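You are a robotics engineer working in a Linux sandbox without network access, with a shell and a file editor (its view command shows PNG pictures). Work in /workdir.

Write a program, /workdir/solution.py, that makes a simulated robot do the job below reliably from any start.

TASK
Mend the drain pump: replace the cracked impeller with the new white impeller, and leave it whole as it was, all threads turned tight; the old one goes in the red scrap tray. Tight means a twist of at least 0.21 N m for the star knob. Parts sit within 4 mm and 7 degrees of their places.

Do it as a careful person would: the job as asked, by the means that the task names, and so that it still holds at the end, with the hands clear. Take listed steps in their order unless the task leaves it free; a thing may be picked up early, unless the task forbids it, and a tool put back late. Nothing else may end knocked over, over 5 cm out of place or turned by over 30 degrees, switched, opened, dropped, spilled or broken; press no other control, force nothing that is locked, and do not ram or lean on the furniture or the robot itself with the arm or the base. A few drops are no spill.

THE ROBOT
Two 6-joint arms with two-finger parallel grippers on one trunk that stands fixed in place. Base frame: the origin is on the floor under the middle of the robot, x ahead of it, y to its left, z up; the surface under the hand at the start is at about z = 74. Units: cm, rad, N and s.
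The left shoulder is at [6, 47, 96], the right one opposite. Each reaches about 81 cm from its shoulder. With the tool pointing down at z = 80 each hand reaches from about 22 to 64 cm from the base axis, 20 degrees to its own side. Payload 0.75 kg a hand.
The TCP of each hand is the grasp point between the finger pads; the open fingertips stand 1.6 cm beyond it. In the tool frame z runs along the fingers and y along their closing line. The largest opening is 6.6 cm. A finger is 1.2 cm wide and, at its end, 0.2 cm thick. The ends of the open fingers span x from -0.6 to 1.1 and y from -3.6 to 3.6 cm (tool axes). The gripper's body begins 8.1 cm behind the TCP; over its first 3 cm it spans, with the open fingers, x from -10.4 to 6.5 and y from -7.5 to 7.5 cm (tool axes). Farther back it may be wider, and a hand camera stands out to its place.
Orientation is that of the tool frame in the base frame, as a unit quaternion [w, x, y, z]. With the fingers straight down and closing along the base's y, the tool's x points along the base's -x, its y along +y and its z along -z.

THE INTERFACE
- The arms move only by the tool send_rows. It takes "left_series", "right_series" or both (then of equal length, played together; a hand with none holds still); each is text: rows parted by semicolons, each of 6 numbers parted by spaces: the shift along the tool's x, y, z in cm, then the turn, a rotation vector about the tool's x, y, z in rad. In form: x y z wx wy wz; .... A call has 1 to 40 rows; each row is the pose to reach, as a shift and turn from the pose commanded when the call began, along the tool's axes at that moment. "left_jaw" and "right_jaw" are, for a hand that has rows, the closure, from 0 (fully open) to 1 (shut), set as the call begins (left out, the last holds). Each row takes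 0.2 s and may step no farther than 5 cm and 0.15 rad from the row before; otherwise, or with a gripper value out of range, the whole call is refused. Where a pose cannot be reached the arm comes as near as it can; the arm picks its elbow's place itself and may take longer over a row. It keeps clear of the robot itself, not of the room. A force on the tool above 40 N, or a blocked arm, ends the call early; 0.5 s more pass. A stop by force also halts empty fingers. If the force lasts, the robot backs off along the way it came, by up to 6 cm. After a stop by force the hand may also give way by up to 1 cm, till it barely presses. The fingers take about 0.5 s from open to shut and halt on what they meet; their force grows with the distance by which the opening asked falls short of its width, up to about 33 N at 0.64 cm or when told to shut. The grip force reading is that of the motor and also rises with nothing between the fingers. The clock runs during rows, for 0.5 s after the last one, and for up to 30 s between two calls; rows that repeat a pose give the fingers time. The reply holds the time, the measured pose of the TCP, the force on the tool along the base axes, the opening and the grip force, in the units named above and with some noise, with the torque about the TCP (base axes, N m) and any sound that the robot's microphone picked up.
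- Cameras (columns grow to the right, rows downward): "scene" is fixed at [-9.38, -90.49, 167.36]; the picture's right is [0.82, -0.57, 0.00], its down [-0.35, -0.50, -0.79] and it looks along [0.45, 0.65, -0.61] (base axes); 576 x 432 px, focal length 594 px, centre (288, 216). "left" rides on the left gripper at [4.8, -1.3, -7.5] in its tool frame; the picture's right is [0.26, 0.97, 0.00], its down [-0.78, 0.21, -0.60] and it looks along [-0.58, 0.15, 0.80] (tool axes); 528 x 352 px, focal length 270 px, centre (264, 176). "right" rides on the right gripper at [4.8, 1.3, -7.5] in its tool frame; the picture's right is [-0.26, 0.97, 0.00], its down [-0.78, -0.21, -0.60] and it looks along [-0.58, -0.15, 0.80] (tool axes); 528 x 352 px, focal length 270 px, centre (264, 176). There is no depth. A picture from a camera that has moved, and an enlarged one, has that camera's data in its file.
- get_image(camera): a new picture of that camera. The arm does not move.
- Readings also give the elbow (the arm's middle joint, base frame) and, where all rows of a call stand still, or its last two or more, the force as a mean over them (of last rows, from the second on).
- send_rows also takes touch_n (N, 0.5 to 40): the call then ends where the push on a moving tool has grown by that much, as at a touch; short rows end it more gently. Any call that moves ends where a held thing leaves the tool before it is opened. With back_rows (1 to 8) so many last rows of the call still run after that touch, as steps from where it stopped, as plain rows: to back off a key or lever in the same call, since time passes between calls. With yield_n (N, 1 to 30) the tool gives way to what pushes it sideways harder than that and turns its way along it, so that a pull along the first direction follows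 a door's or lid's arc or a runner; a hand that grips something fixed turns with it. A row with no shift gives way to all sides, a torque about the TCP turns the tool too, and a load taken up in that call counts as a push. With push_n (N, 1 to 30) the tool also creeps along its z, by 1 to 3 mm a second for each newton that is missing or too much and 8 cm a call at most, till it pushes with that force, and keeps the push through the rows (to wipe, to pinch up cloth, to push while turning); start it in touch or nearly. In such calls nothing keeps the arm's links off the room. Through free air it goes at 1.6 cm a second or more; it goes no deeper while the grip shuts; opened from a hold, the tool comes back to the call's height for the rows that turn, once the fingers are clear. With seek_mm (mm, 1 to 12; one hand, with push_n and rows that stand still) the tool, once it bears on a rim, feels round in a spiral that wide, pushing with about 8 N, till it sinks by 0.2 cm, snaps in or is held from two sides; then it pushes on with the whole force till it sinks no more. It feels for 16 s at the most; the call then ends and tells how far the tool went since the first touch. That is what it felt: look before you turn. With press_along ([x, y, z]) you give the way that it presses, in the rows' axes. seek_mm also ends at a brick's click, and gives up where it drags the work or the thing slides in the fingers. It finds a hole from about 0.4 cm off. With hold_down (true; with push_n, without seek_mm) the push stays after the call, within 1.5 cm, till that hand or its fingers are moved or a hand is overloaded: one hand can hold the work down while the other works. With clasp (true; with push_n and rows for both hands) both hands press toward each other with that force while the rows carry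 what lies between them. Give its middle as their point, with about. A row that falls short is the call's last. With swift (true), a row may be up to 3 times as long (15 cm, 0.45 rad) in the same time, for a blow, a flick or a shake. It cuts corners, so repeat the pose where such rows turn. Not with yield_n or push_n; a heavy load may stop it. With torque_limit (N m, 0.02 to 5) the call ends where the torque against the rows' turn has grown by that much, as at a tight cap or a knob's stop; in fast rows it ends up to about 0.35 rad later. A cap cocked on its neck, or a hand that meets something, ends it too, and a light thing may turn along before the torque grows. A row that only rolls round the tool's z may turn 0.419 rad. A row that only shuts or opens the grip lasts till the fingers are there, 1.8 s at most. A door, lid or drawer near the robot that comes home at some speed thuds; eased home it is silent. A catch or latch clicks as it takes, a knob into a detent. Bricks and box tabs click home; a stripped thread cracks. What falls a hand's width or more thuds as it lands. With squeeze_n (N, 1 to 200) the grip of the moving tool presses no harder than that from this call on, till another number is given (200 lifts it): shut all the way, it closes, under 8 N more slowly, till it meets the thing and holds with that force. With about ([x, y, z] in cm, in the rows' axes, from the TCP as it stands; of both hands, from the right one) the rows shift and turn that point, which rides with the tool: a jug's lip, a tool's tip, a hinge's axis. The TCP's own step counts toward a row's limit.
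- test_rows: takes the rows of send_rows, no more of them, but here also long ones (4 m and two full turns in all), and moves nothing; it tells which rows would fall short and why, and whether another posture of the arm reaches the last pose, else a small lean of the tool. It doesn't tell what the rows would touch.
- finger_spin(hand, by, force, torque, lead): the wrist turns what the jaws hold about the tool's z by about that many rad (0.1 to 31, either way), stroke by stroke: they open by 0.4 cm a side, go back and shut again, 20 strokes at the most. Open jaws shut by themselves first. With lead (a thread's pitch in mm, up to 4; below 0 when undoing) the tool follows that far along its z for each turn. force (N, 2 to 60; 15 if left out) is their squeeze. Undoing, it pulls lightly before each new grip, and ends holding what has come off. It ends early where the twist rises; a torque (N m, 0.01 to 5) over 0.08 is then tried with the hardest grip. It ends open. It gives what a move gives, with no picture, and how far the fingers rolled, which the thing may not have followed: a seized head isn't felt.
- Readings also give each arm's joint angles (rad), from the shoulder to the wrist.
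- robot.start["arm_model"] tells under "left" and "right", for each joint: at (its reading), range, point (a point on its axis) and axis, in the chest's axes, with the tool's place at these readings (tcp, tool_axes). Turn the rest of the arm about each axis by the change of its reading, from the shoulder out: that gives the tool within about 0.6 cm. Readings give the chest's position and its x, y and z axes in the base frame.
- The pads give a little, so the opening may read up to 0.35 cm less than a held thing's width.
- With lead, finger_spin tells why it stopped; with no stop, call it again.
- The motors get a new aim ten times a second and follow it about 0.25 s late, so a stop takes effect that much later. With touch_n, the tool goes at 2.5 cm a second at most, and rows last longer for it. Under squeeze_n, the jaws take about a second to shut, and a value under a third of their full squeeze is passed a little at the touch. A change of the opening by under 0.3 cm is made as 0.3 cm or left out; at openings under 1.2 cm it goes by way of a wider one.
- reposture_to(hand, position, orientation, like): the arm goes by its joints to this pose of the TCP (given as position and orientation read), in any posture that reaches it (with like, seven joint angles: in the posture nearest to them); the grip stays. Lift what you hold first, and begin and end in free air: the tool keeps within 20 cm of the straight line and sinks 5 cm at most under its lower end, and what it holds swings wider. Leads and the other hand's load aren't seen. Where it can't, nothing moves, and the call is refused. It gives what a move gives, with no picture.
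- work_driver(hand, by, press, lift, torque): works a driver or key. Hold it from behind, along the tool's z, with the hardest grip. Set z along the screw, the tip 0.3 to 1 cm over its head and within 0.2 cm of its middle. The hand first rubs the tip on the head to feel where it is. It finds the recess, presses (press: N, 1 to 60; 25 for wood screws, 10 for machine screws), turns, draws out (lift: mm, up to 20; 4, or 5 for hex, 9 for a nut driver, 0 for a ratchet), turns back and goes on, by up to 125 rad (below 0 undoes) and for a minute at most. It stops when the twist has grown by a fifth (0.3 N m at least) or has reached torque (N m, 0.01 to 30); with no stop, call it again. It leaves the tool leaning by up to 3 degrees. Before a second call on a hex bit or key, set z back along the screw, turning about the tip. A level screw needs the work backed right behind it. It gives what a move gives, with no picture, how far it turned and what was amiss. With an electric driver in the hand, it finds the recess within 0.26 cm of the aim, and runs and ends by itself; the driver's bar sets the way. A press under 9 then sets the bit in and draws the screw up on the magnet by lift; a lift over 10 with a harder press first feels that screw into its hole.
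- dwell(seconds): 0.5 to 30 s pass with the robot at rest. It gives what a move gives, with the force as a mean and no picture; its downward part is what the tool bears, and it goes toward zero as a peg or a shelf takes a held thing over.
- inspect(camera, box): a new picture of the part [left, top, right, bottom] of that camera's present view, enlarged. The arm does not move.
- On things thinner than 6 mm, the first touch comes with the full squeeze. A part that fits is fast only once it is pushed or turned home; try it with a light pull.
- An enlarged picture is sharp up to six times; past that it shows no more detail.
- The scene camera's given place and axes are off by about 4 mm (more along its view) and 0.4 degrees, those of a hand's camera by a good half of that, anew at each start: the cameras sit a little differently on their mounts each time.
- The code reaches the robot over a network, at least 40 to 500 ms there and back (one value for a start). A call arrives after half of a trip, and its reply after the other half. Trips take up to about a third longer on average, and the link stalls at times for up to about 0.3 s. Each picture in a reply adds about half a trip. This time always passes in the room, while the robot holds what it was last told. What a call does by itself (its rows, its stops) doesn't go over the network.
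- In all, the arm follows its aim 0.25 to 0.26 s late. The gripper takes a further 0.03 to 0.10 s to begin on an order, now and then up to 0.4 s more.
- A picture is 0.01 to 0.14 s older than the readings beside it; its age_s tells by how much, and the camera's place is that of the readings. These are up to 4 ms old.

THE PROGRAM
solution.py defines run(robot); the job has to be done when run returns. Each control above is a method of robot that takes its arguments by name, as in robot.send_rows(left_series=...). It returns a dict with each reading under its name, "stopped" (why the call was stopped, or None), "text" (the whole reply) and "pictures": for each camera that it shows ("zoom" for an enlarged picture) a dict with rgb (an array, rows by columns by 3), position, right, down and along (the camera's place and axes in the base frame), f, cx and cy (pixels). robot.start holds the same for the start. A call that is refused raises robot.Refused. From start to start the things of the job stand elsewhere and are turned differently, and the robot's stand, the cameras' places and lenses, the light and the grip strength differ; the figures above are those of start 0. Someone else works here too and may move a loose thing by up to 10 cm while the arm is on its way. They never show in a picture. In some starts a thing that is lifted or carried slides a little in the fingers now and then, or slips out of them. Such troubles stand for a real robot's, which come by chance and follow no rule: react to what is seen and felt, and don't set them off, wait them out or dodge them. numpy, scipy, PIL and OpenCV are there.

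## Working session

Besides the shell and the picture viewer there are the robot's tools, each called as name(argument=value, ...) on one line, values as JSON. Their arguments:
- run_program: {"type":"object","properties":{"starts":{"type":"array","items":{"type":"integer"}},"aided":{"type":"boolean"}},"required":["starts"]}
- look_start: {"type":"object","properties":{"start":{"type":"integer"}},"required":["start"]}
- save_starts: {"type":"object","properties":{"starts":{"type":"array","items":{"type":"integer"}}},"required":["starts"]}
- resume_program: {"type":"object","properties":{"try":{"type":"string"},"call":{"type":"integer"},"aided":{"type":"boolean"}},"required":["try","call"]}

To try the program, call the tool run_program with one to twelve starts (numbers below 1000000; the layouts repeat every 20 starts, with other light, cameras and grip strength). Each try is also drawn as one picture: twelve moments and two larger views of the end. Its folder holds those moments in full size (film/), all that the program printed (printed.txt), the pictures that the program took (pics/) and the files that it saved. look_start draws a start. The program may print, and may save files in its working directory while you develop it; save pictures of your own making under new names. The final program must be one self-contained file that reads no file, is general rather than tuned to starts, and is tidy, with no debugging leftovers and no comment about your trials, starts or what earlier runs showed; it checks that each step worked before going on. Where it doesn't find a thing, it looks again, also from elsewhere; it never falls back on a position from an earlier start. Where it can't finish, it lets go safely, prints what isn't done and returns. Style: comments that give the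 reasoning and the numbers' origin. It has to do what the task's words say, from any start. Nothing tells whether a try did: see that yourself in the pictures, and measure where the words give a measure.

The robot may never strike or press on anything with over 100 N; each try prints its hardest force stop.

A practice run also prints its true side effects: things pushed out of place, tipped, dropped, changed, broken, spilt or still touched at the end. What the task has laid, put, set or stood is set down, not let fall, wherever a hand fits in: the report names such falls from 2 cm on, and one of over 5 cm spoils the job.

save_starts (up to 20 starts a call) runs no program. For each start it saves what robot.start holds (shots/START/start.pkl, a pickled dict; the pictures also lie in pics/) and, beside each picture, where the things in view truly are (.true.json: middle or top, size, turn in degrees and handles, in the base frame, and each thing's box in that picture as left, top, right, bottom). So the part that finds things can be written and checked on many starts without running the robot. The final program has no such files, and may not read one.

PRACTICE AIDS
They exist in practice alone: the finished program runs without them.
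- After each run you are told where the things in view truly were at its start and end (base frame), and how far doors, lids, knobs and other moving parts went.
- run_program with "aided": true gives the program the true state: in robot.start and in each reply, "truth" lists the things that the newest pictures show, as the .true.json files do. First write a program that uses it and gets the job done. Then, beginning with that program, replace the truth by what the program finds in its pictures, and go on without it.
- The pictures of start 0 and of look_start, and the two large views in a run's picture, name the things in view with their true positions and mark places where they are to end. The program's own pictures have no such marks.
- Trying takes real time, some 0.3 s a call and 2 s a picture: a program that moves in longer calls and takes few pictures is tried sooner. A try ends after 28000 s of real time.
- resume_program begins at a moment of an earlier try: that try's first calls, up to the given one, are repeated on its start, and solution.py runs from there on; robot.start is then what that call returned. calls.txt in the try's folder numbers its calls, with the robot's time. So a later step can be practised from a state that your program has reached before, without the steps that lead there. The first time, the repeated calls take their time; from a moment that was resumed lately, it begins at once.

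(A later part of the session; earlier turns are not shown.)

View /workdir/m0.png

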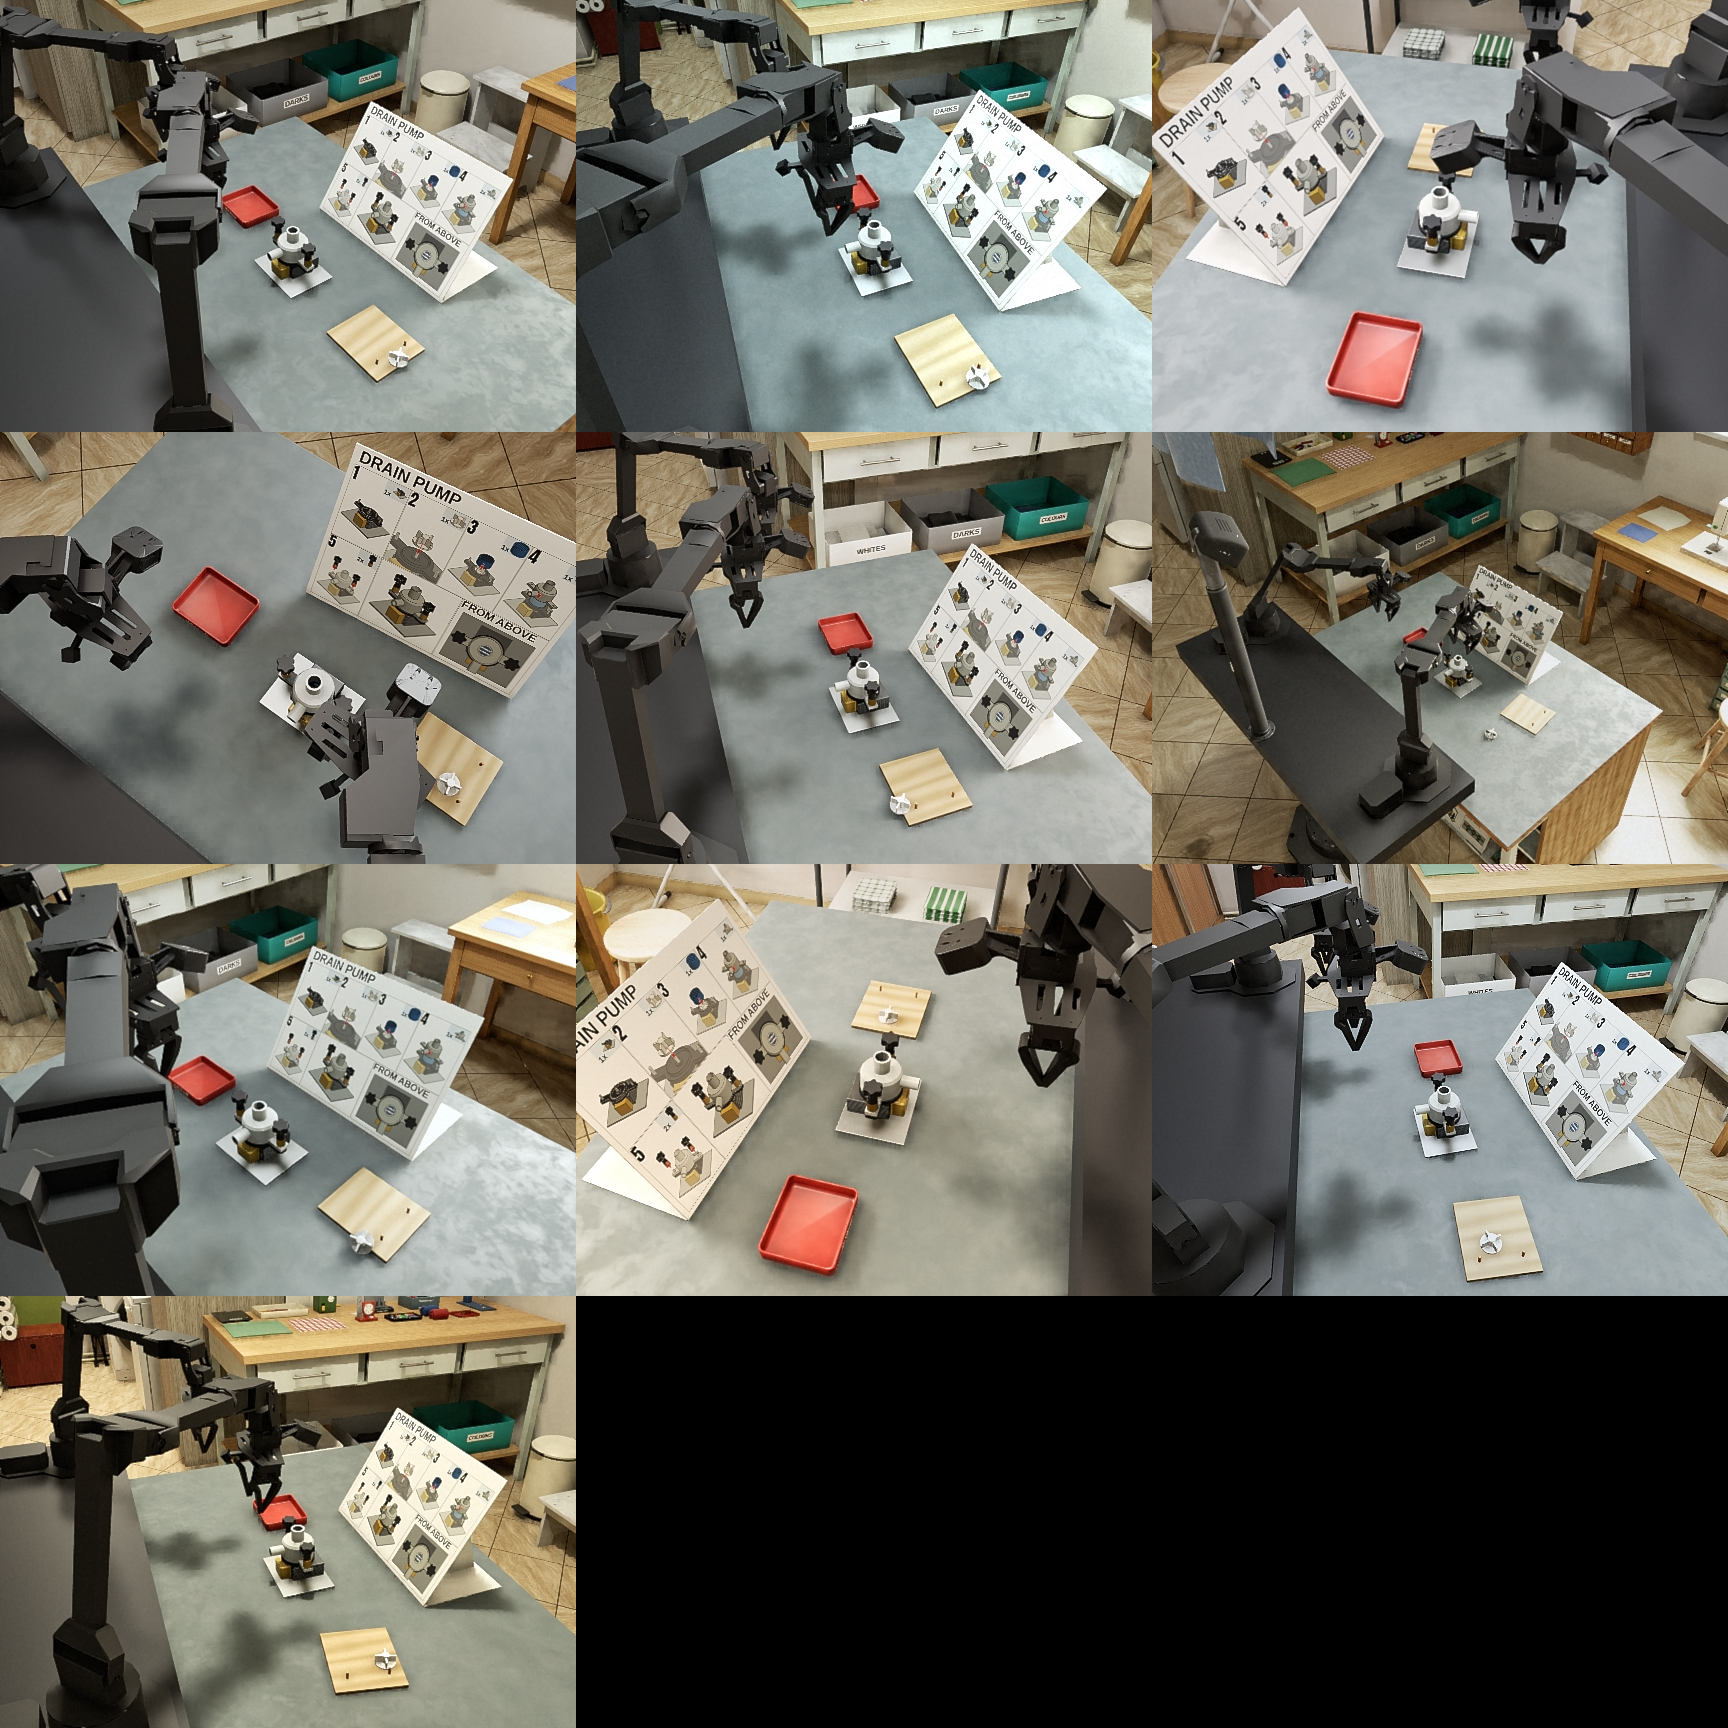

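View /workdir/m1.png

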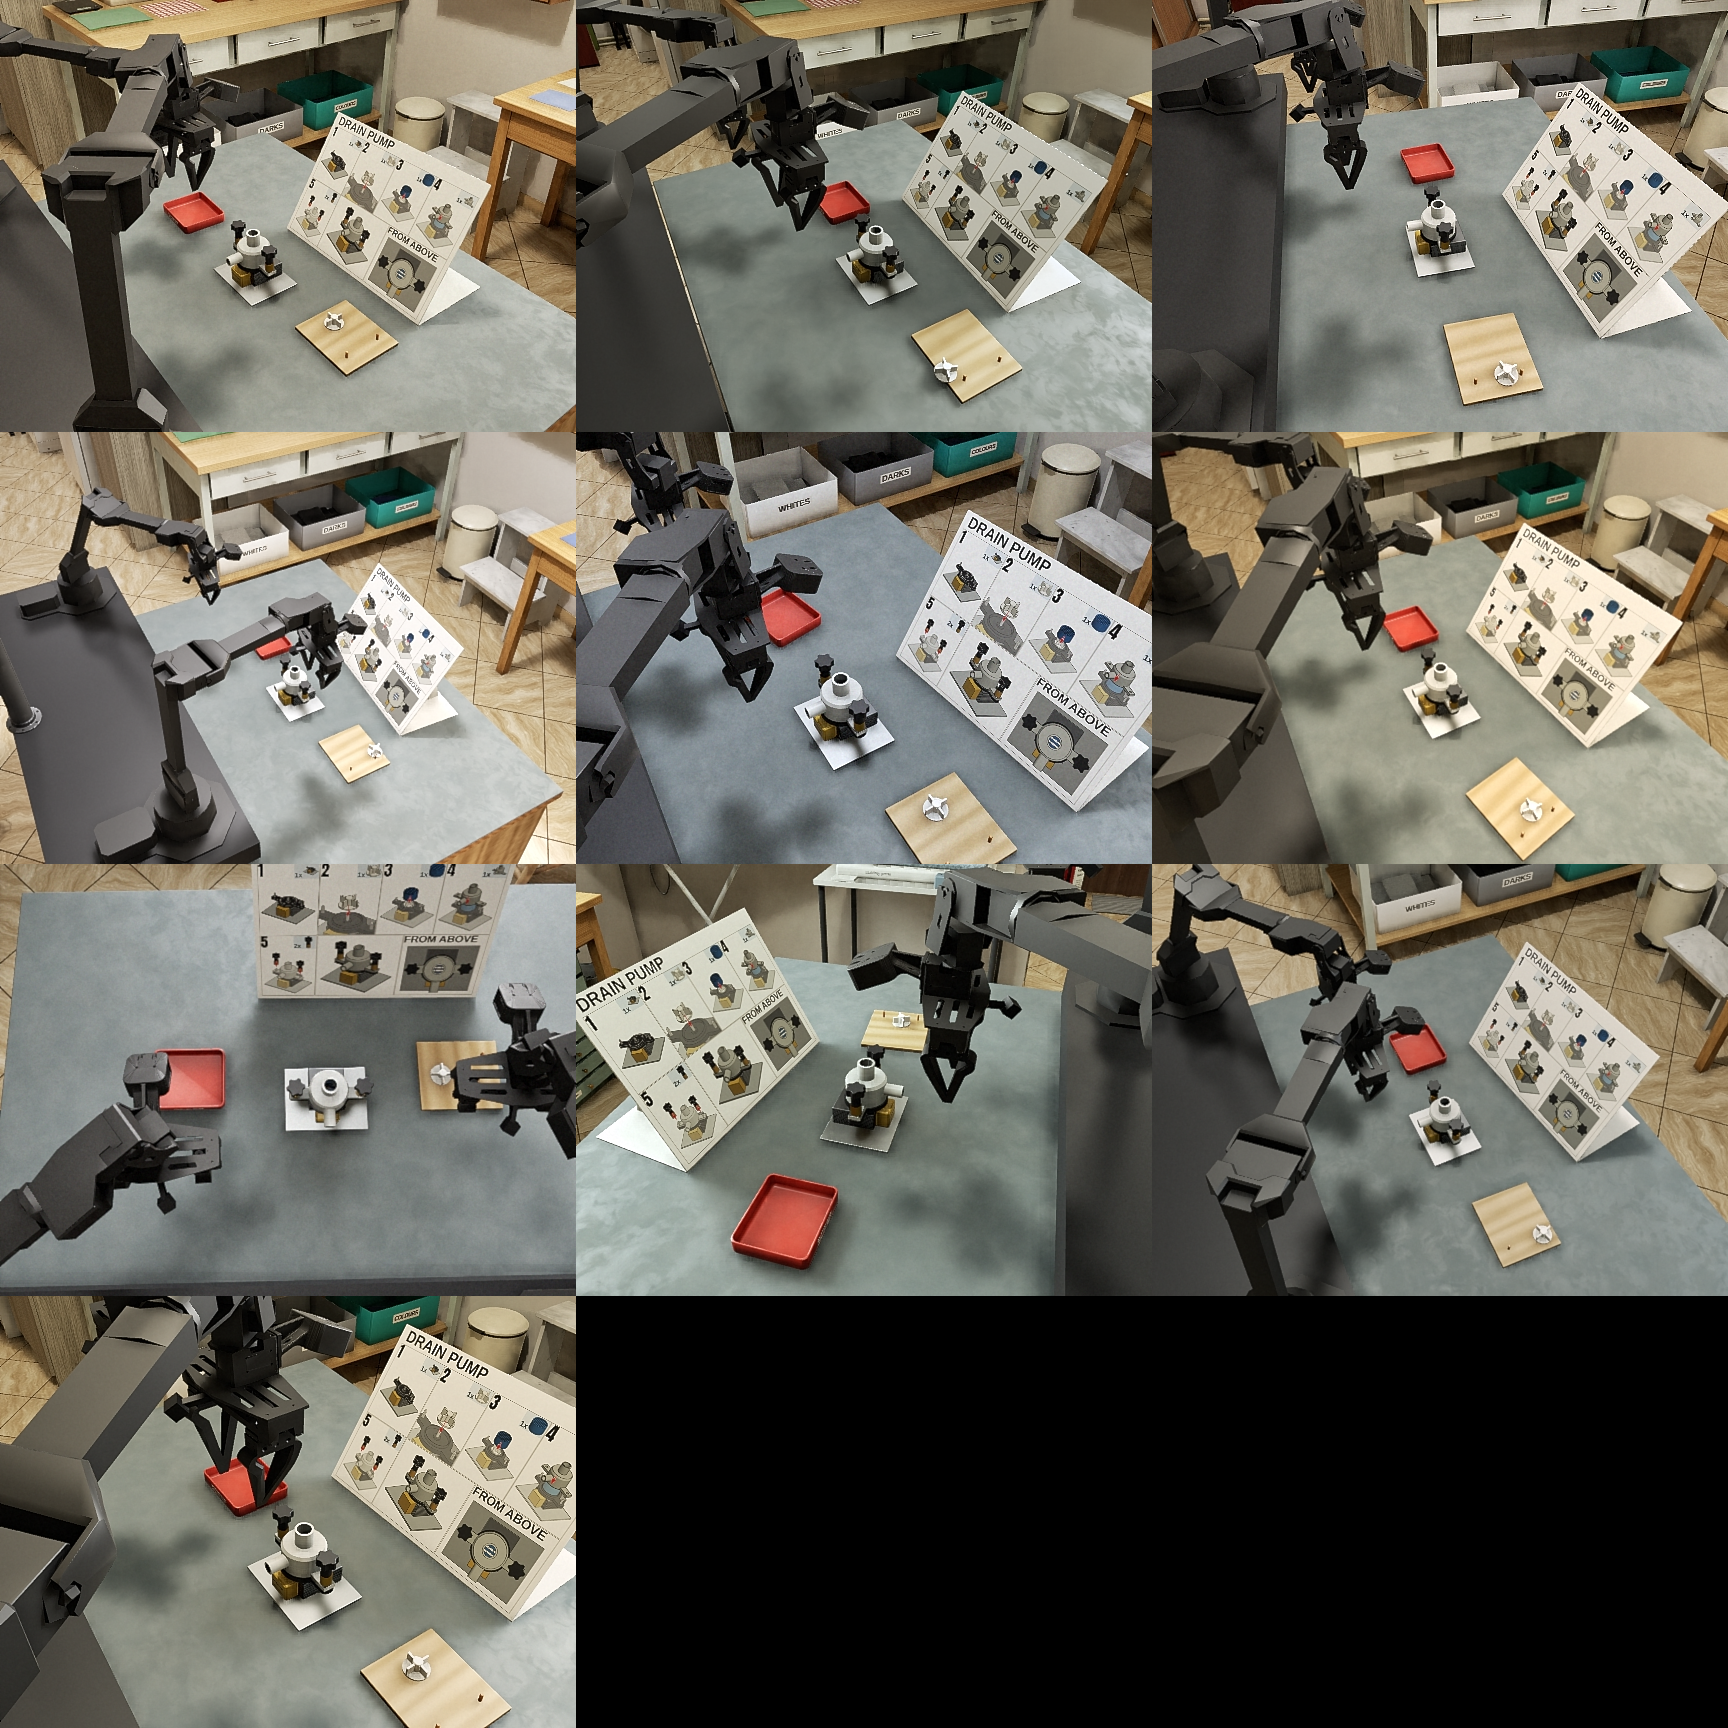

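```bash
cd /workdir; cat > solution.py <<'E'
def run(robot):
    for box in ([330,20,576,205],[330,120,576,330],[400,70,496,170],[470,90,576,210],[335,130,455,250],[240,200,370,340],[370,330,500,430]):
        r=robot.inspect(camera="scene",box=box)
        print(r["text"][:300], r["pictures"]["zoom"]["rgb"].shape)
E
```

```text
(no output)
```

run_program(starts=[19], aided=true)

```text
start 19: the program ran to its end; ended at 1 s after 7 calls; force stops 0; side effects: none; picture: runs/002_start19/film.png
truly, at the start (base frame, cm): pump motor middle [49.0, -14.0, 77.5], turned -90.0 degrees; pump housing middle [47.6, -14.0, 82.6], turned -90.0 degrees; white impeller middle [53.0, -35.5, 75.8], turned -90.0 degrees; star knob middle [49.0, -8.3, 82.5], turned -90.0 degrees; star knob middle [49.0, -19.7, 82.5], turned -90.0 degrees; scrap top [53.0, 11.0, 74.4], turned -90.0 degrees; red scrap tray middle [53.0, 11.0, 75.2], turned -90.0 degrees; spares board middle [53.0, -39.0, 75.1], turned -90.0 degrees
truly, at the end (base frame, cm): pump motor middle [49.0, -14.0, 77.5], turned -90.0 degrees; pump housing middle [47.6, -14.0, 82.6], turned -90.0 degrees; white impeller middle [53.0, -35.5, 75.8], turned -90.0 degrees; star knob middle [49.0, -8.3, 82.5], turned -90.0 degrees; star knob middle [49.0, -19.7, 82.5], turned -90.0 degrees; scrap top [53.0, 11.0, 74.4], turned -90.0 degrees; red scrap tray middle [53.0, 11.0, 75.2], turned -90.0 degrees; spares board middle [53.0, -39.0, 75.1], turned -90.0 degrees
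2.33 times; it has an f, cx and cy of its own (432, 576, 3)
2.06 times; it has an f, cx and cy of its own (432, 576, 3)
4.32 times; it has an f, cx and cy of its own (432, 576, 3)
3.60 times; it has an f, cx and cy of its own (432, 576, 3)
3.60 times; it has an f, cx and cy of its own (432, 576, 3)
3.09 times; it has an f, cx and cy of its own (432, 576, 3)
4.32 times; it has an f, cx and cy of its own (432, 576, 3)
```

```bash
cd /workdir; ls -R runs/002_start19 | head -50; cat runs/002_start19/calls.txt; cat > mont.py <<'E'
import sys
from PIL import Image, ImageDraw
out=sys.argv[1]; cols=int(sys.argv[2]); fs=sys.argv[3:]
ims=[Image.open(f).convert('RGB') for f in fs]
w=max(i.width for i in ims); h=max(i.height for i in ims)
rows=(len(ims)+cols-1)//cols
W=Image.new('RGB',(w*cols,h*rows))
for j,i in enumerate(ims):
    ImageDraw.Draw(i).text((3,3),fs[j].split('/')[-1],fill=(255,255,0))
    W.paste(i,((j%cols)*w,(j//cols)*h))
W.save(out)
E
python3 mont.py m0.png 3 runs/002_start19/pics/*zoom*.png
```

```text
runs/002_start19:
calls.txt
film
film.png
pics
printed.txt
solution.py

runs/002_start19/film:
00_0s.png
01_0s.png
02_0s.png
03_0s.png
04_0s.png
05_0s.png
06_1s.png
07_1s.png
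08_1s.png
09_1s.png
10_1s.png
11_1s.png

runs/002_start19/pics:
000_left.json
000_left.png
000_right.json
000_right.png
000_scene.json
000_scene.png
001_zoom.json
001_zoom.png
002_zoom.json
002_zoom.png
003_zoom.json
003_zoom.png
004_zoom.json
004_zoom.png
005_zoom.json
005_zoom.png
006_zoom.json
006_zoom.png
007_zoom.json
007_zoom.png
1 0.0 s inspect
2 0.1 s inspect
3 0.2 s inspect
4 0.3 s inspect
5 0.3 s inspect
6 0.4 s inspect
7 0.5 s inspect
```

View /workdir/m0.png

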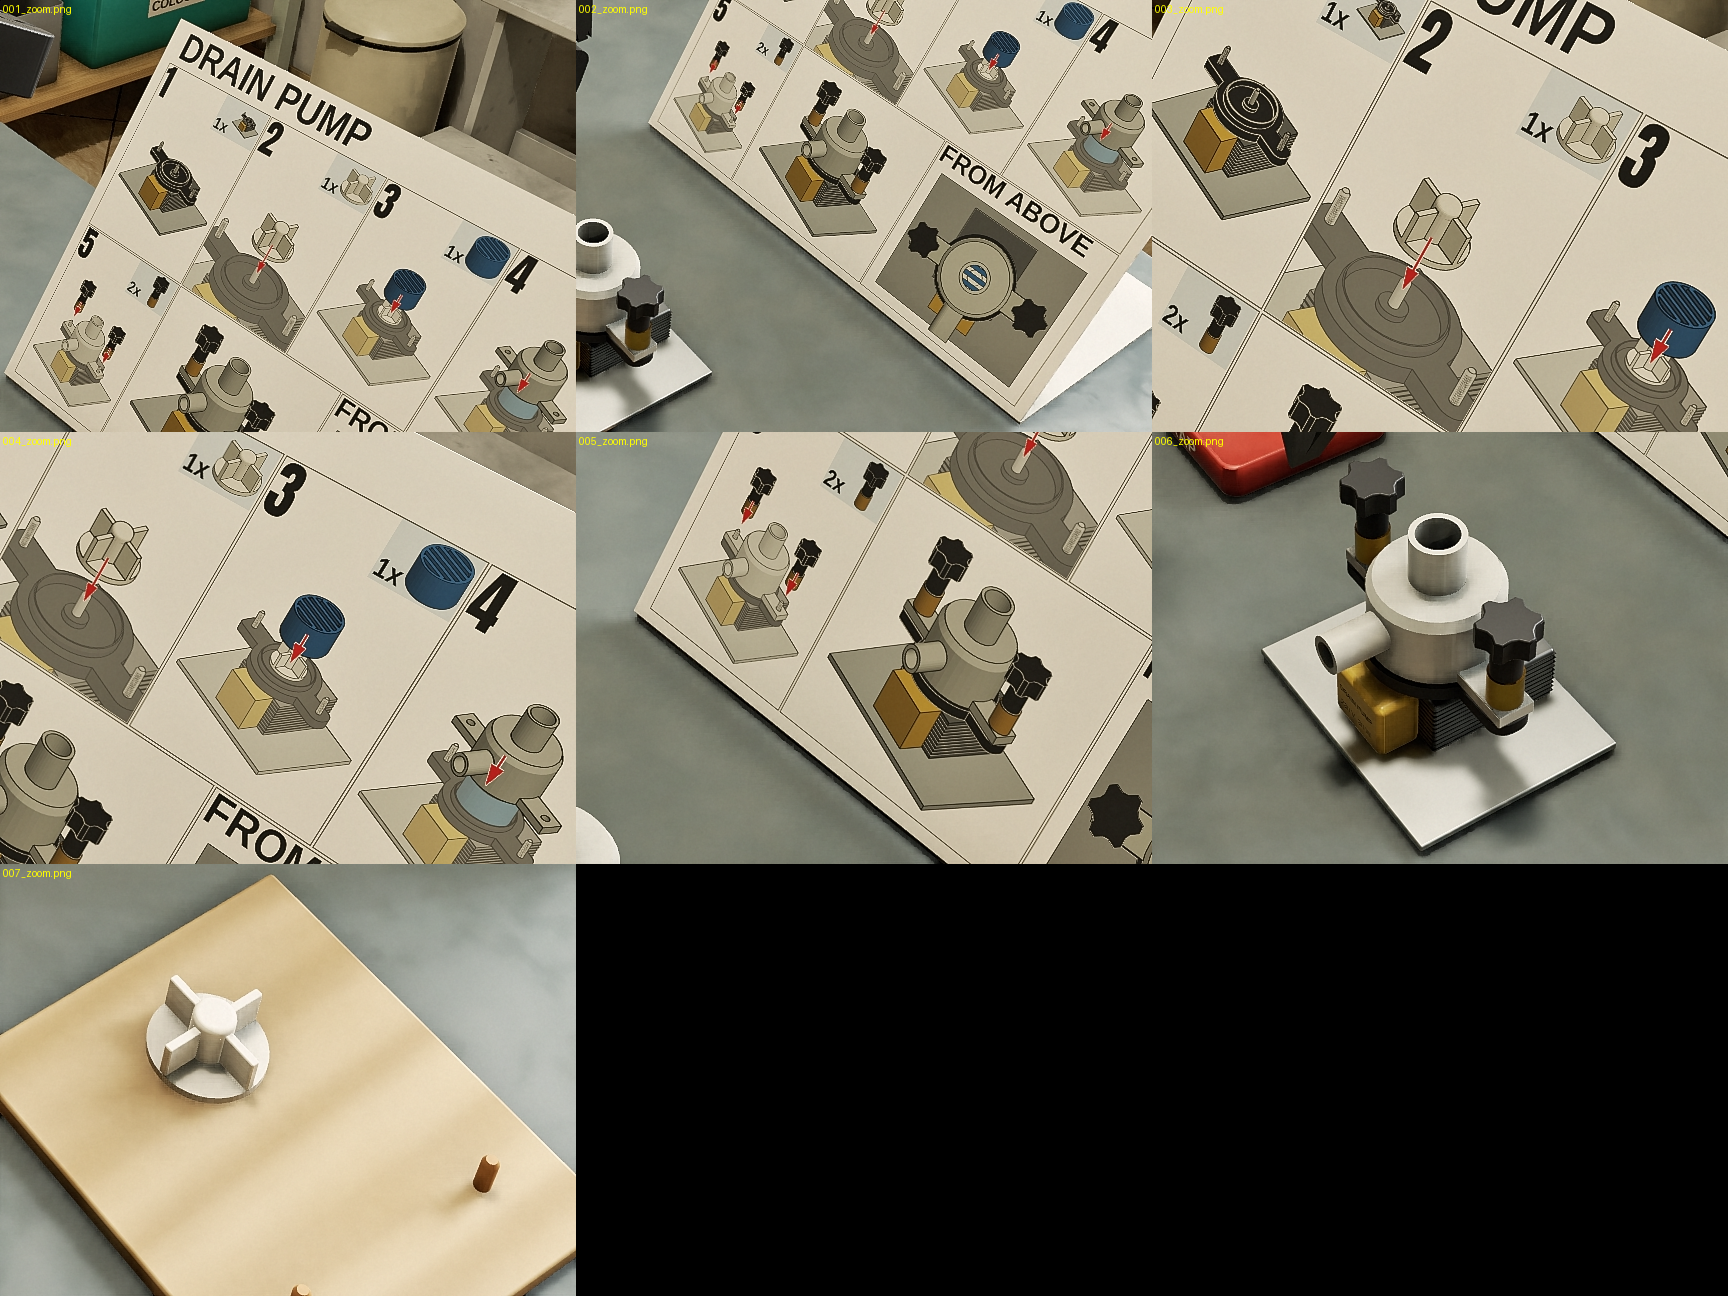

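```bash
cd /workdir; cat > base0.py <<'E'
import numpy as np, pickle
from scipy.spatial.transform import Rotation as Rot
def q2R(q): return Rot.from_quat([q[1],q[2],q[3],q[0]]).as_matrix()
def rv(v): return Rot.from_rotvec(v).as_matrix()
DOWN=np.diag([-1.,1,-1])
def tool(yaw=0.,lean=0.,toward=0.):
    # lean: fingertips swing toward direction 'toward' (rad)
    ax=np.array([np.sin(toward),-np.cos(toward),0])
    return rv(ax*lean)@rv([0,0,yaw])@DOWN
LOG=[]
class Arm:
    def __init__(s,robot,side):
        s.r=robot; s.side=side; s.upd(robot.start); s.cp=s.p.copy(); s.cR=s.R.copy()
    def upd(s,r):
        s.last=r
        s.p=np.array(r[s.side+'_position']); s.R=q2R(r[s.side+'_orientation']); s.q=np.array(r[s.side+'_joint angles'])
        s.f=np.array(r[s.side+'_force']); s.gap=r[s.side+'_finger_gap']
    def go(s,p,R=None,step=3.,jaw=None,extra=0,verbose=False,**kw):
        p=np.array(p,float); R=s.cR if R is None else R
        d=s.cR.T@(p-s.cp); w=Rot.from_matrix(s.cR.T@R).as_rotvec()
        n=int(max(1,np.ceil(np.linalg.norm(d)/step),np.ceil(np.linalg.norm(w)/0.13)))
        rows=[np.r_[d,w]*(i+1)/n for i in range(n)]+[np.r_[d,w]]*extra
        a={s.side+'_series':';'.join(' '.join('%.4f'%x for x in r) for r in rows)}
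        if jaw is not None: a[s.side+'_jaw']=jaw
        r=s.r.send_rows(**a,**kw); s.upd(r); s.cp=p; s.cR=R
        e=Rot.from_matrix(s.R@R.T).as_rotvec()
        print('go',np.round(p,2),'err',np.round(s.p-p,2),'rot',np.round(np.degrees(e),2),'F',s.f,'gap',s.gap,'q',s.q,r['stopped'])
        if verbose or r['stopped']: print(r['text'], list(r.keys()), list(r['pictures'].keys()))
        LOG.append(('go',{k:v for k,v in r.items() if k!='pictures'}))
        return r
    def pic(s,box=None):
        r=s.r.get_image(camera=s.side) if box is None else s.r.inspect(camera=s.side,box=box)
        LOG.append(('pic',dict(r),s.q.copy(),s.p.copy(),s.R.copy()))
        return r
def save(): pickle.dump(LOG,open('log.pkl','wb'))
E
cat base0.py > solution.py; cat >> solution.py <<'E'
def run(robot):
    A=Arm(robot,'right')
    A.go([38,-14,102],tool(),verbose=True)
    r=A.pic(); print(r['text'], r.keys()); print(r.get('truth'))
    A.go([44,-14,95],tool()); A.pic()
    A.go([44,-14,95],tool(),extra=3);
    A.go([49,-14,92],tool()); A.pic()
    A.go([49,-19.7,90],tool()); A.pic()
    A.go([49,-19.7,90],tool(0.7)); A.pic()
    A.go([49,-19.7,90],tool(-0.7)); A.pic()
    A.go([49,-8.3,90],tool(0.7)); A.pic()
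    print(robot.test_rows(right_series='0 0 0 0 0 0; -8 0 0 0 0 0')['text'])
    A.go([53,-35.5,85],tool()); A.pic()
    A.go([53,-35.5,80],tool()); A.pic()
    save()
E
```

```text
(no output)
```

run_program(starts=[19], aided=true)

```text
start 19: the program ran to its end; ended at 18 s after 20 calls; force stops 0; side effects: none; picture: runs/003_start19/film.png
truly, at the start (base frame, cm): pump motor middle [49.0, -14.0, 77.5], turned -90.0 degrees; pump housing middle [47.6, -14.0, 82.6], turned -90.0 degrees; white impeller middle [53.0, -35.5, 75.8], turned -90.0 degrees; star knob middle [49.0, -8.3, 82.5], turned -90.0 degrees; star knob middle [49.0, -19.7, 82.5], turned -90.0 degrees; scrap top [53.0, 11.0, 74.4], turned -90.0 degrees; red scrap tray middle [53.0, 11.0, 75.2], turned -90.0 degrees; spares board middle [53.0, -39.0, 75.1], turned -90.0 degrees
truly, at the end (base frame, cm): pump motor middle [49.0, -14.0, 77.5], turned -90.0 degrees; pump housing middle [47.6, -14.0, 82.6], turned -90.0 degrees; white impeller middle [53.0, -35.5, 75.8], turned -90.0 degrees; star knob middle [49.0, -8.3, 82.5], turned -90.0 degrees; scrap top [53.0, 11.0, 74.4], turned -90.0 degrees; spares board middle [53.0, -39.0, 75.1], turned -90.0 degrees; drain pump leaflet middle [78.9, -15.4, 87.3], turned -87.0 degrees; red scrap tray middle [53.0, 11.0, 75.2], turned -90.0 degrees
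'pump housing', 'centre': [47.6, -14.0, 82.6], 'size': [13.4, 9.6, 6.6], 'yaw': -90.0, 'tilt': 0, 'foot_top_z': [79.3, 85.9]}, {'name': 'white impeller', 'centre': [53.0, -35.5, 75.8], 'size': [3.8, 3.8, 2.0], 'yaw': -90.0, 'tilt': 0, 'foot_top_z': [74.8, 76.8]}, {'name': 'star knob', 'centre': [49.0, -8.3, 82.5], 'size': [3.2, 3.1, 5.1], 'yaw': -90.0, 'tilt': 0, 'foot_top_z': [80.0, 85.1]}, {'name': 'star knob', 'centre': [49.0, -19.7, 82.5], 'size': [3.2, 3.1, 5.1], 'yaw': -90.0, 'tilt': 0, 'foot_top_z': [80.0, 85.1]}, {'name': 'scrap', 'top': [53.0, 11.0, 74.4], 'size': [12.4, 10.4], 'yaw': -90.0}, {'name': 'red scrap tray', 'centre': [53.0, 11.0, 75.2], 'size': [13.0, 11.0, 2.5], 'yaw': -90.0, 'tilt': 0, 'foot_top_z': [74.0, 76.5]}, {'name': 'spares board', 'centre': [53.0, -39.0, 75.1], 'size': [15.0, 13.0, 2.2], 'yaw': -90.0, 'tilt': 0, 'foot_top_z': [74.0, 76.2]}, {'name': 'drain pump leaflet', 'centre': [78.9, -15.4, 87.3], 'size': [42.0, 19.3, 26.5], 'yaw': -87.0, 'tilt': 0, 'foot_top_z': [74.0, 100.5]}]
go [ 44. -14.  95.] err [-0.12 -0.09 -0.02] rot [-0.46  0.46  0.  ] F [-3.5 -2.3 -1.9] gap 6.6 q [0.716 0.545 0.    1.147 0.    1.463 0.716] None
go [ 44. -14.  95.] err [-0.02  0.03 -0.01] rot [-0.23  0.23  0.  ] F [-1.2 -1.8  0.1] gap 6.6 q [0.716 0.545 0.    1.147 0.    1.456 0.716] None
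go [ 49. -14.  92.] err [-0.09 -0.14 -0.06] rot [-0.23  0.34 -0.23] F [-5.2 -3.8 -1.4] gap 6.6 q [0.653 0.721 0.    0.939 0.002 1.489 0.656] None
go [ 49.  -19.7  90. ] err [ 0.11  0.15 -0.92] rot [-0.46  0.92 -0.23] F [5.3 3.2 0. ] gap 6.6 q [0.565 0.628 0.    1.203 0.003 1.33  0.569] None
go [ 49.  -19.7  90. ] err [-0.07 -0.03 -0.85] rot [-0.72  0.96 -0.48] F [ 0.4  0.8 -0.6] gap 6.6 q [ 0.565  0.621  0.     1.213  0.     1.328 -0.127] None
go [ 49.  -19.7  90. ] err [-0.07 -0.03 -0.8 ] rot [-0.63  0.96  0.23] F [ 0.5 -0.5 -1.7] gap 6.6 q [0.565 0.62  0.    1.213 0.    1.328 1.262] None
go [49.  -8.3 90. ] err [ 0.11 -0.18 -0.15] rot [-0.19  0.18 -0.7 ] F [-6.4 -6.4 -0.9] gap 6.6 q [0.73  0.956 0.    0.567 0.    1.625 0.042] None
right hand would fall short: row 2 (row 2: the arm is stretched; short by 7.3 cm and 0.0 rad; no clear posture reaches the last pose from here)
go [ 53.  -35.5  85. ] err [-0.09  0.21 -0.88] rot [0.11 1.15 0.23] F [ 5.7  0.3 -1.3] gap 6.6 q [0.243 0.6   0.    1.431 0.007 1.129 0.234] None
go [ 53.  -35.5  80. ] err [0.19 0.28 0.41] rot [ 0.46 -0.34  0.23] F [ 1.3 -0.2  0.3] gap 6.6 q [0.243 0.654 0.    1.471 0.007 1.011 0.234] None
```

```bash
cd /workdir; ls runs/003_start19 runs/003_start19/pics; head -c 2500 runs/003_start19/printed.txt; python3 mont.py m0.png 3 $(ls runs/003_start19/pics/*right.png | tail -9)
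```

```text
runs/003_start19:
calls.txt
film
film.png
log.pkl
pics
printed.txt
solution.py

runs/003_start19/pics:
000_left.json
000_left.png
000_right.json
000_right.png
000_scene.json
000_scene.png
002_right.json
002_right.png
004_right.json
004_right.png
008_right.json
008_right.png
010_right.json
010_right.png
012_right.json
012_right.png
015_right.json
015_right.png
017_right.json
017_right.png
021_right.json
021_right.png
023_right.json
023_right.png
go [ 38. -14. 102.] err [-0.02 -0.31  0.06] rot [-0.46  0.34  0.23] F [-4.2 -3.5 -1.6] gap 6.6 q [0.798 0.354 0.    1.218 0.    1.581 0.792] None
time: 1.7
left_position: [34.8, 5.99, 102.86]
left_orientation: [-0.005, 0.002, 1.0, 0.008]
left_force: [0.8, -0.2, -0.3]
left_moment: [-0.04, -0.03, -0.04]
left_finger_gap: 6.6
left_gripper_force: 0.1
left_joint angles: [0.958, 0.553, 0.0, 0.867, 0.0, 1.74, 0.953]
left_elbow: [17.98, 29.91, 118.39]
right_position: [37.98, -14.31, 102.06]
right_orientation: [-0.003, -0.002, 1.0, -0.004]
right_force: [-4.2, -3.5, -1.6]
right_moment: [-0.06, 0.02, 0.06]
right_finger_gap: 6.6
right_gripper_force: 0.1
right_joint angles: [0.798, 0.354, 0.0, 1.218, 0.0, 1.581, 0.792]
right_elbow: [17.18, -35.6, 122.09]
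right joints allow a turn about the tool's z of: [2.269, -3.84]
chest position: [0.01, 0.01, 95.98]
chest axes: [[1.0, 0.0, 0.0], [0.0, 1.0, 0.0], [0.0, 0.0, 1.0]] ['stopped', 'text', 'time', 'left_position', 'left_orientation', 'left_force', 'left_moment', 'left_finger_gap', 'left_gripper_force', 'left_joint angles', 'left_elbow', 'right_position', 'right_orientation', 'right_force', 'right_moment', 'right_finger_gap', 'right_gripper_force', 'right_joint angles', 'right_elbow', "right joints allow a turn about the tool's z of", 'chest position', 'chest axes', 'truth', 'pictures'] []
taken dict_keys(['stopped', 'text', 'taken', 'truth', 'pictures'])
[{'name': 'pump motor', 'centre': [49.0, -14.0, 77.5], 'size': [15.0, 11.6, 7.0], 'yaw': -90.0, 'tilt': 0, 'foot_top_z': [74.0, 81.0]}, {'name': 'pump housing', 'centre': [47.6, -14.0, 82.6], 'size': [13.4, 9.6, 6.6], 'yaw': -90.0, 'tilt': 0, 'foot_top_z': [79.3, 85.9]}, {'name': 'white impeller', 'centre': [53.0, -35.5, 75.8], 'size': [3.8, 3.8, 2.0], 'yaw': -90.0, 'tilt': 0, 'foot_top_z': [74.8, 76.8]}, {'name': 'star knob', 'centre': [49.0, -8.3, 82.5], 'size': [3.2, 3.1, 5.1], 'yaw': -90.0, 'tilt': 0, 'foot_top_z': [80.0, 85.1]}, {'name': 'star knob', 'centre': [49.0, -19.7, 82.5], 'size': [3.2, 3.1, 5.1], 'yaw': -90.0, 'tilt': 0, 'foot_top_z': [80.0, 85.1]}, {'name': 'scrap', 'top': [53.0, 11.0, 74.4], 'size': [12.4, 10.4], 'yaw': -90.0}, {'name': 'red scrap tray', 'centre': [53.0, 11.0, 75.2], 'size': [13.0, 11.0, 2.5], 'yaw': -90.0, 'tilt': 0, 'foot_top_z': [74.0, 76.5]}, {'name': 'spares board', 'centre': [53.0, -39.0, 75.1], 'size': [15.0, 13.0, 2.2], 'yaw': -90.0, 'tilt': 0, 'foot_top_z': [74.0, 76.2]}, {'name': 'drain pump leaflet', 'centre': [78.9, -15.4, 87.3], 
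```

View /workdir/m0.png

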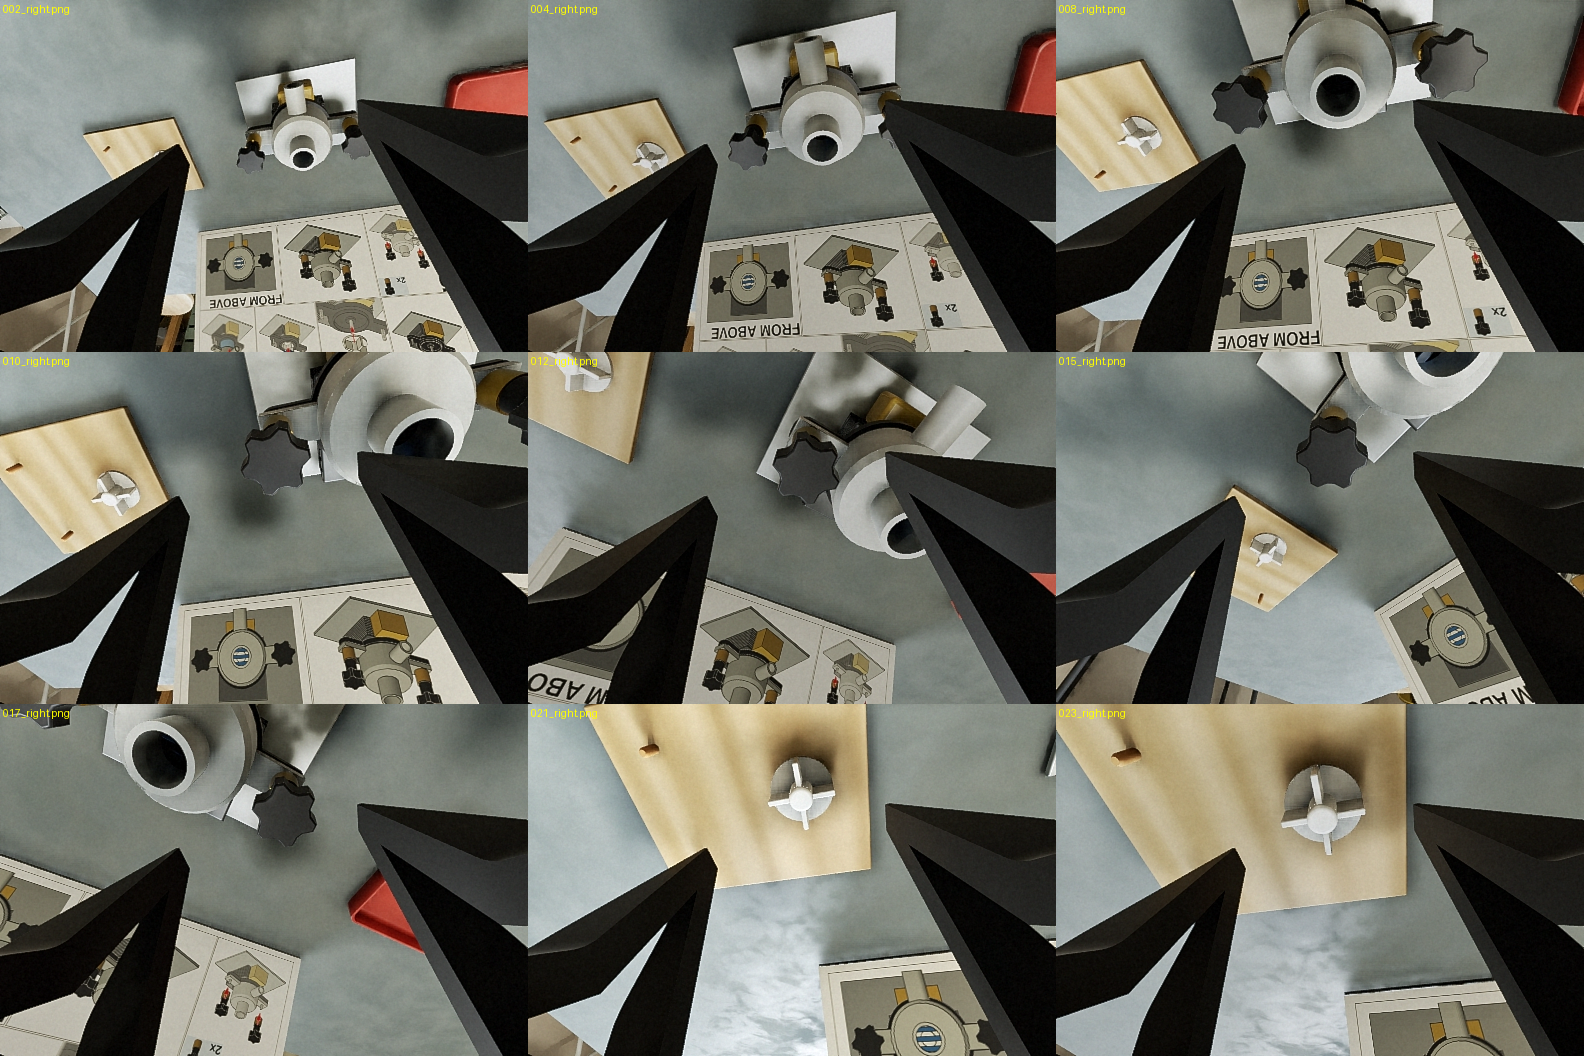

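```bash
cd /workdir; cat > vt.py <<'E'
import numpy as np, cv2, json, pickle
from PIL import Image
from scipy.spatial.transform import Rotation as Rot
def load(f):
    j=json.load(open(f.replace('.png','.json'))); j={k:np.array(v) for k,v in j.items()}
    j['rgb']=np.array(Image.open(f).convert('RGB')); return j
def proj(c,P):
    d=np.atleast_2d(P)-c['position']; z=d@c['along']
    return np.c_[c['cx']+c['f']*(d@c['right'])/z, c['cy']+c['f']*(d@c['down'])/z]
def circ(x,y,z,r,n=60):
    a=np.linspace(0,2*np.pi,n); return np.c_[x+r*np.cos(a),y+r*np.sin(a),np.full(n,z)]
def draw(c,curves,S=2,col=(255,0,0)):
    im=cv2.resize(c['rgb'],None,fx=S,fy=S,interpolation=cv2.INTER_CUBIC)
    for P in curves:
        u=proj(c,P)*S-0.5
        cv2.polylines(im,[np.round(u*16).astype(np.int32)],False,col,1,cv2.LINE_AA,4)
    return im
E
python3 -c "
from vt import *
ims=[]
for n in ['002','004','008','010']:
    c=load(f'runs/003_start19/pics/{n}_right.png')
    x,y=49,-14
    pl=np.array([[x+a*5.8,y+b*7.5,74.3] for a,b in [(-1,-1),(1,-1),(1,1),(-1,1),(-1,-1)]])
    ims.append(draw(c,[pl,circ(x,y,85.9,1.2),circ(x,y+5.7,85.1,1.6),circ(x,y-5.7,85.1,1.6)],1.5))
Image.fromarray(np.vstack([np.hstack(ims[:2]),np.hstack(ims[2:])])).save('m0.png')
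"
```

```text
(no output)
```

View /workdir/m0.png

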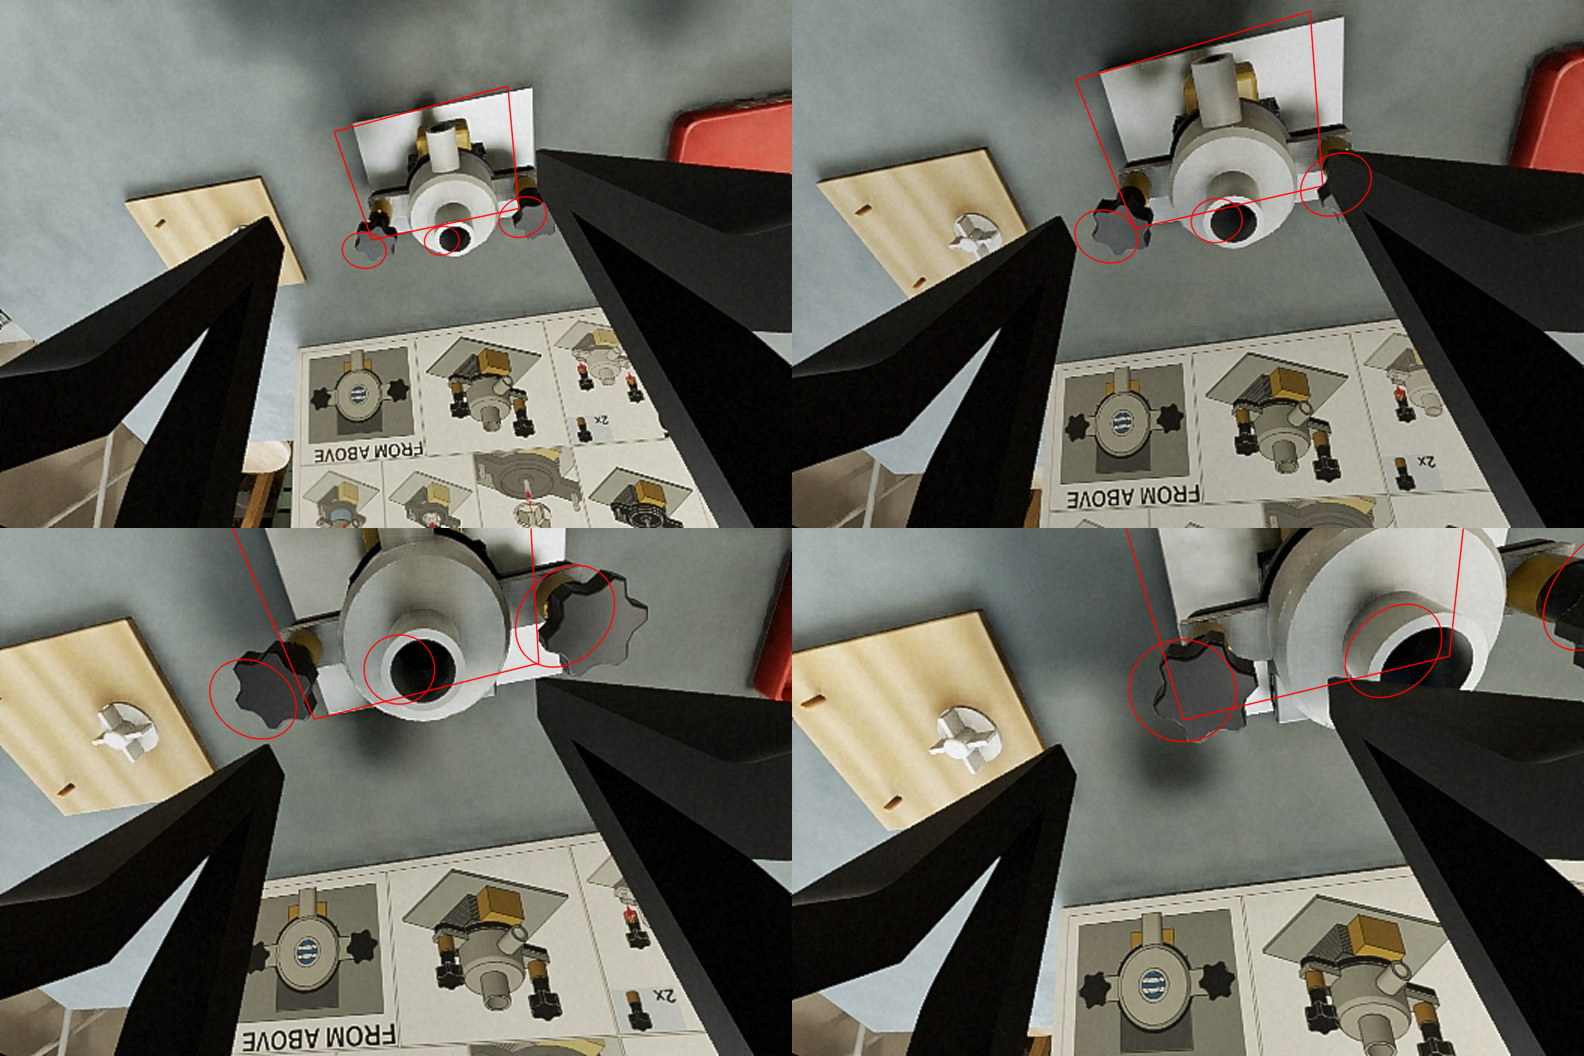

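```bash
cd /workdir; cat base0.py > solution.py; cat >> solution.py <<'E'
def proj(c,P):
    d=np.atleast_2d(P)-c['position']; z=d@c['along']
    return np.c_[c['cx']+c['f']*(d@c['right'])/z, c['cy']+c['f']*(d@c['down'])/z][0]
def run(robot):
    A=Arm(robot,'right'); B=Arm(robot,'left')
    T={t['name']:t for t in robot.start['truth']}
    P=np.array(T['pump motor']['centre']); P[2]=74
    LOG.append(('start',{k:v for k,v in robot.start.items()},P))
    A.go([28,-40,100],tool(),step=4); B.go([28,35,100],tool(),step=4)
    sc=robot.start['pictures']['scene']
    for c,s in ((P+[0,0,5],11),(np.array(T['white impeller']['centre']),10)):
        u=proj(sc,c); h=max(36,s*sc['f']/np.linalg.norm(c-sc['position']))
        try: LOG.append(('scene',dict(robot.inspect(camera='scene',box=[float(max(0,u[0]-h*4/3)),float(max(0,u[1]-h)),float(min(576,u[0]+h*4/3)),float(min(432,u[1]+h))]))))
        except robot.Refused as e: print(e)
    A.go([36,-32,82],tool(-1.2)); B.go([36,25,82],tool(-0.5))
    for j in (0,0.33,0.66,1.0):
        for H in (A,B):
            H.go(H.cp,jaw=j); H.pic(); LOG[-1]=('finger',H.side,H.gap)+LOG[-1][1:]
    B.go([28,35,100],tool(),jaw=0)
    A.go([36,-32,95],tool(),jaw=0)
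    rng=np.random.default_rng(1)
    for k in range(30):
        yaw=rng.uniform(-0.6,1.6); lean=rng.uniform(0,0.5) if k%3 else 0; to=rng.uniform(-0.5,1.6)
        R=tool(yaw,lean,to)
        d=rng.uniform(11,19)
        tgt=P+[0,0,6]
        p=tgt-R@np.array([-1.5+rng.uniform(-1,1)-0.25*(d-9),rng.uniform(-1,1),d])
        p[2]=max(p[2],91)
        A.go(p,R,step=4); A.pic()
    save()
E
```

```text
(no output)
```

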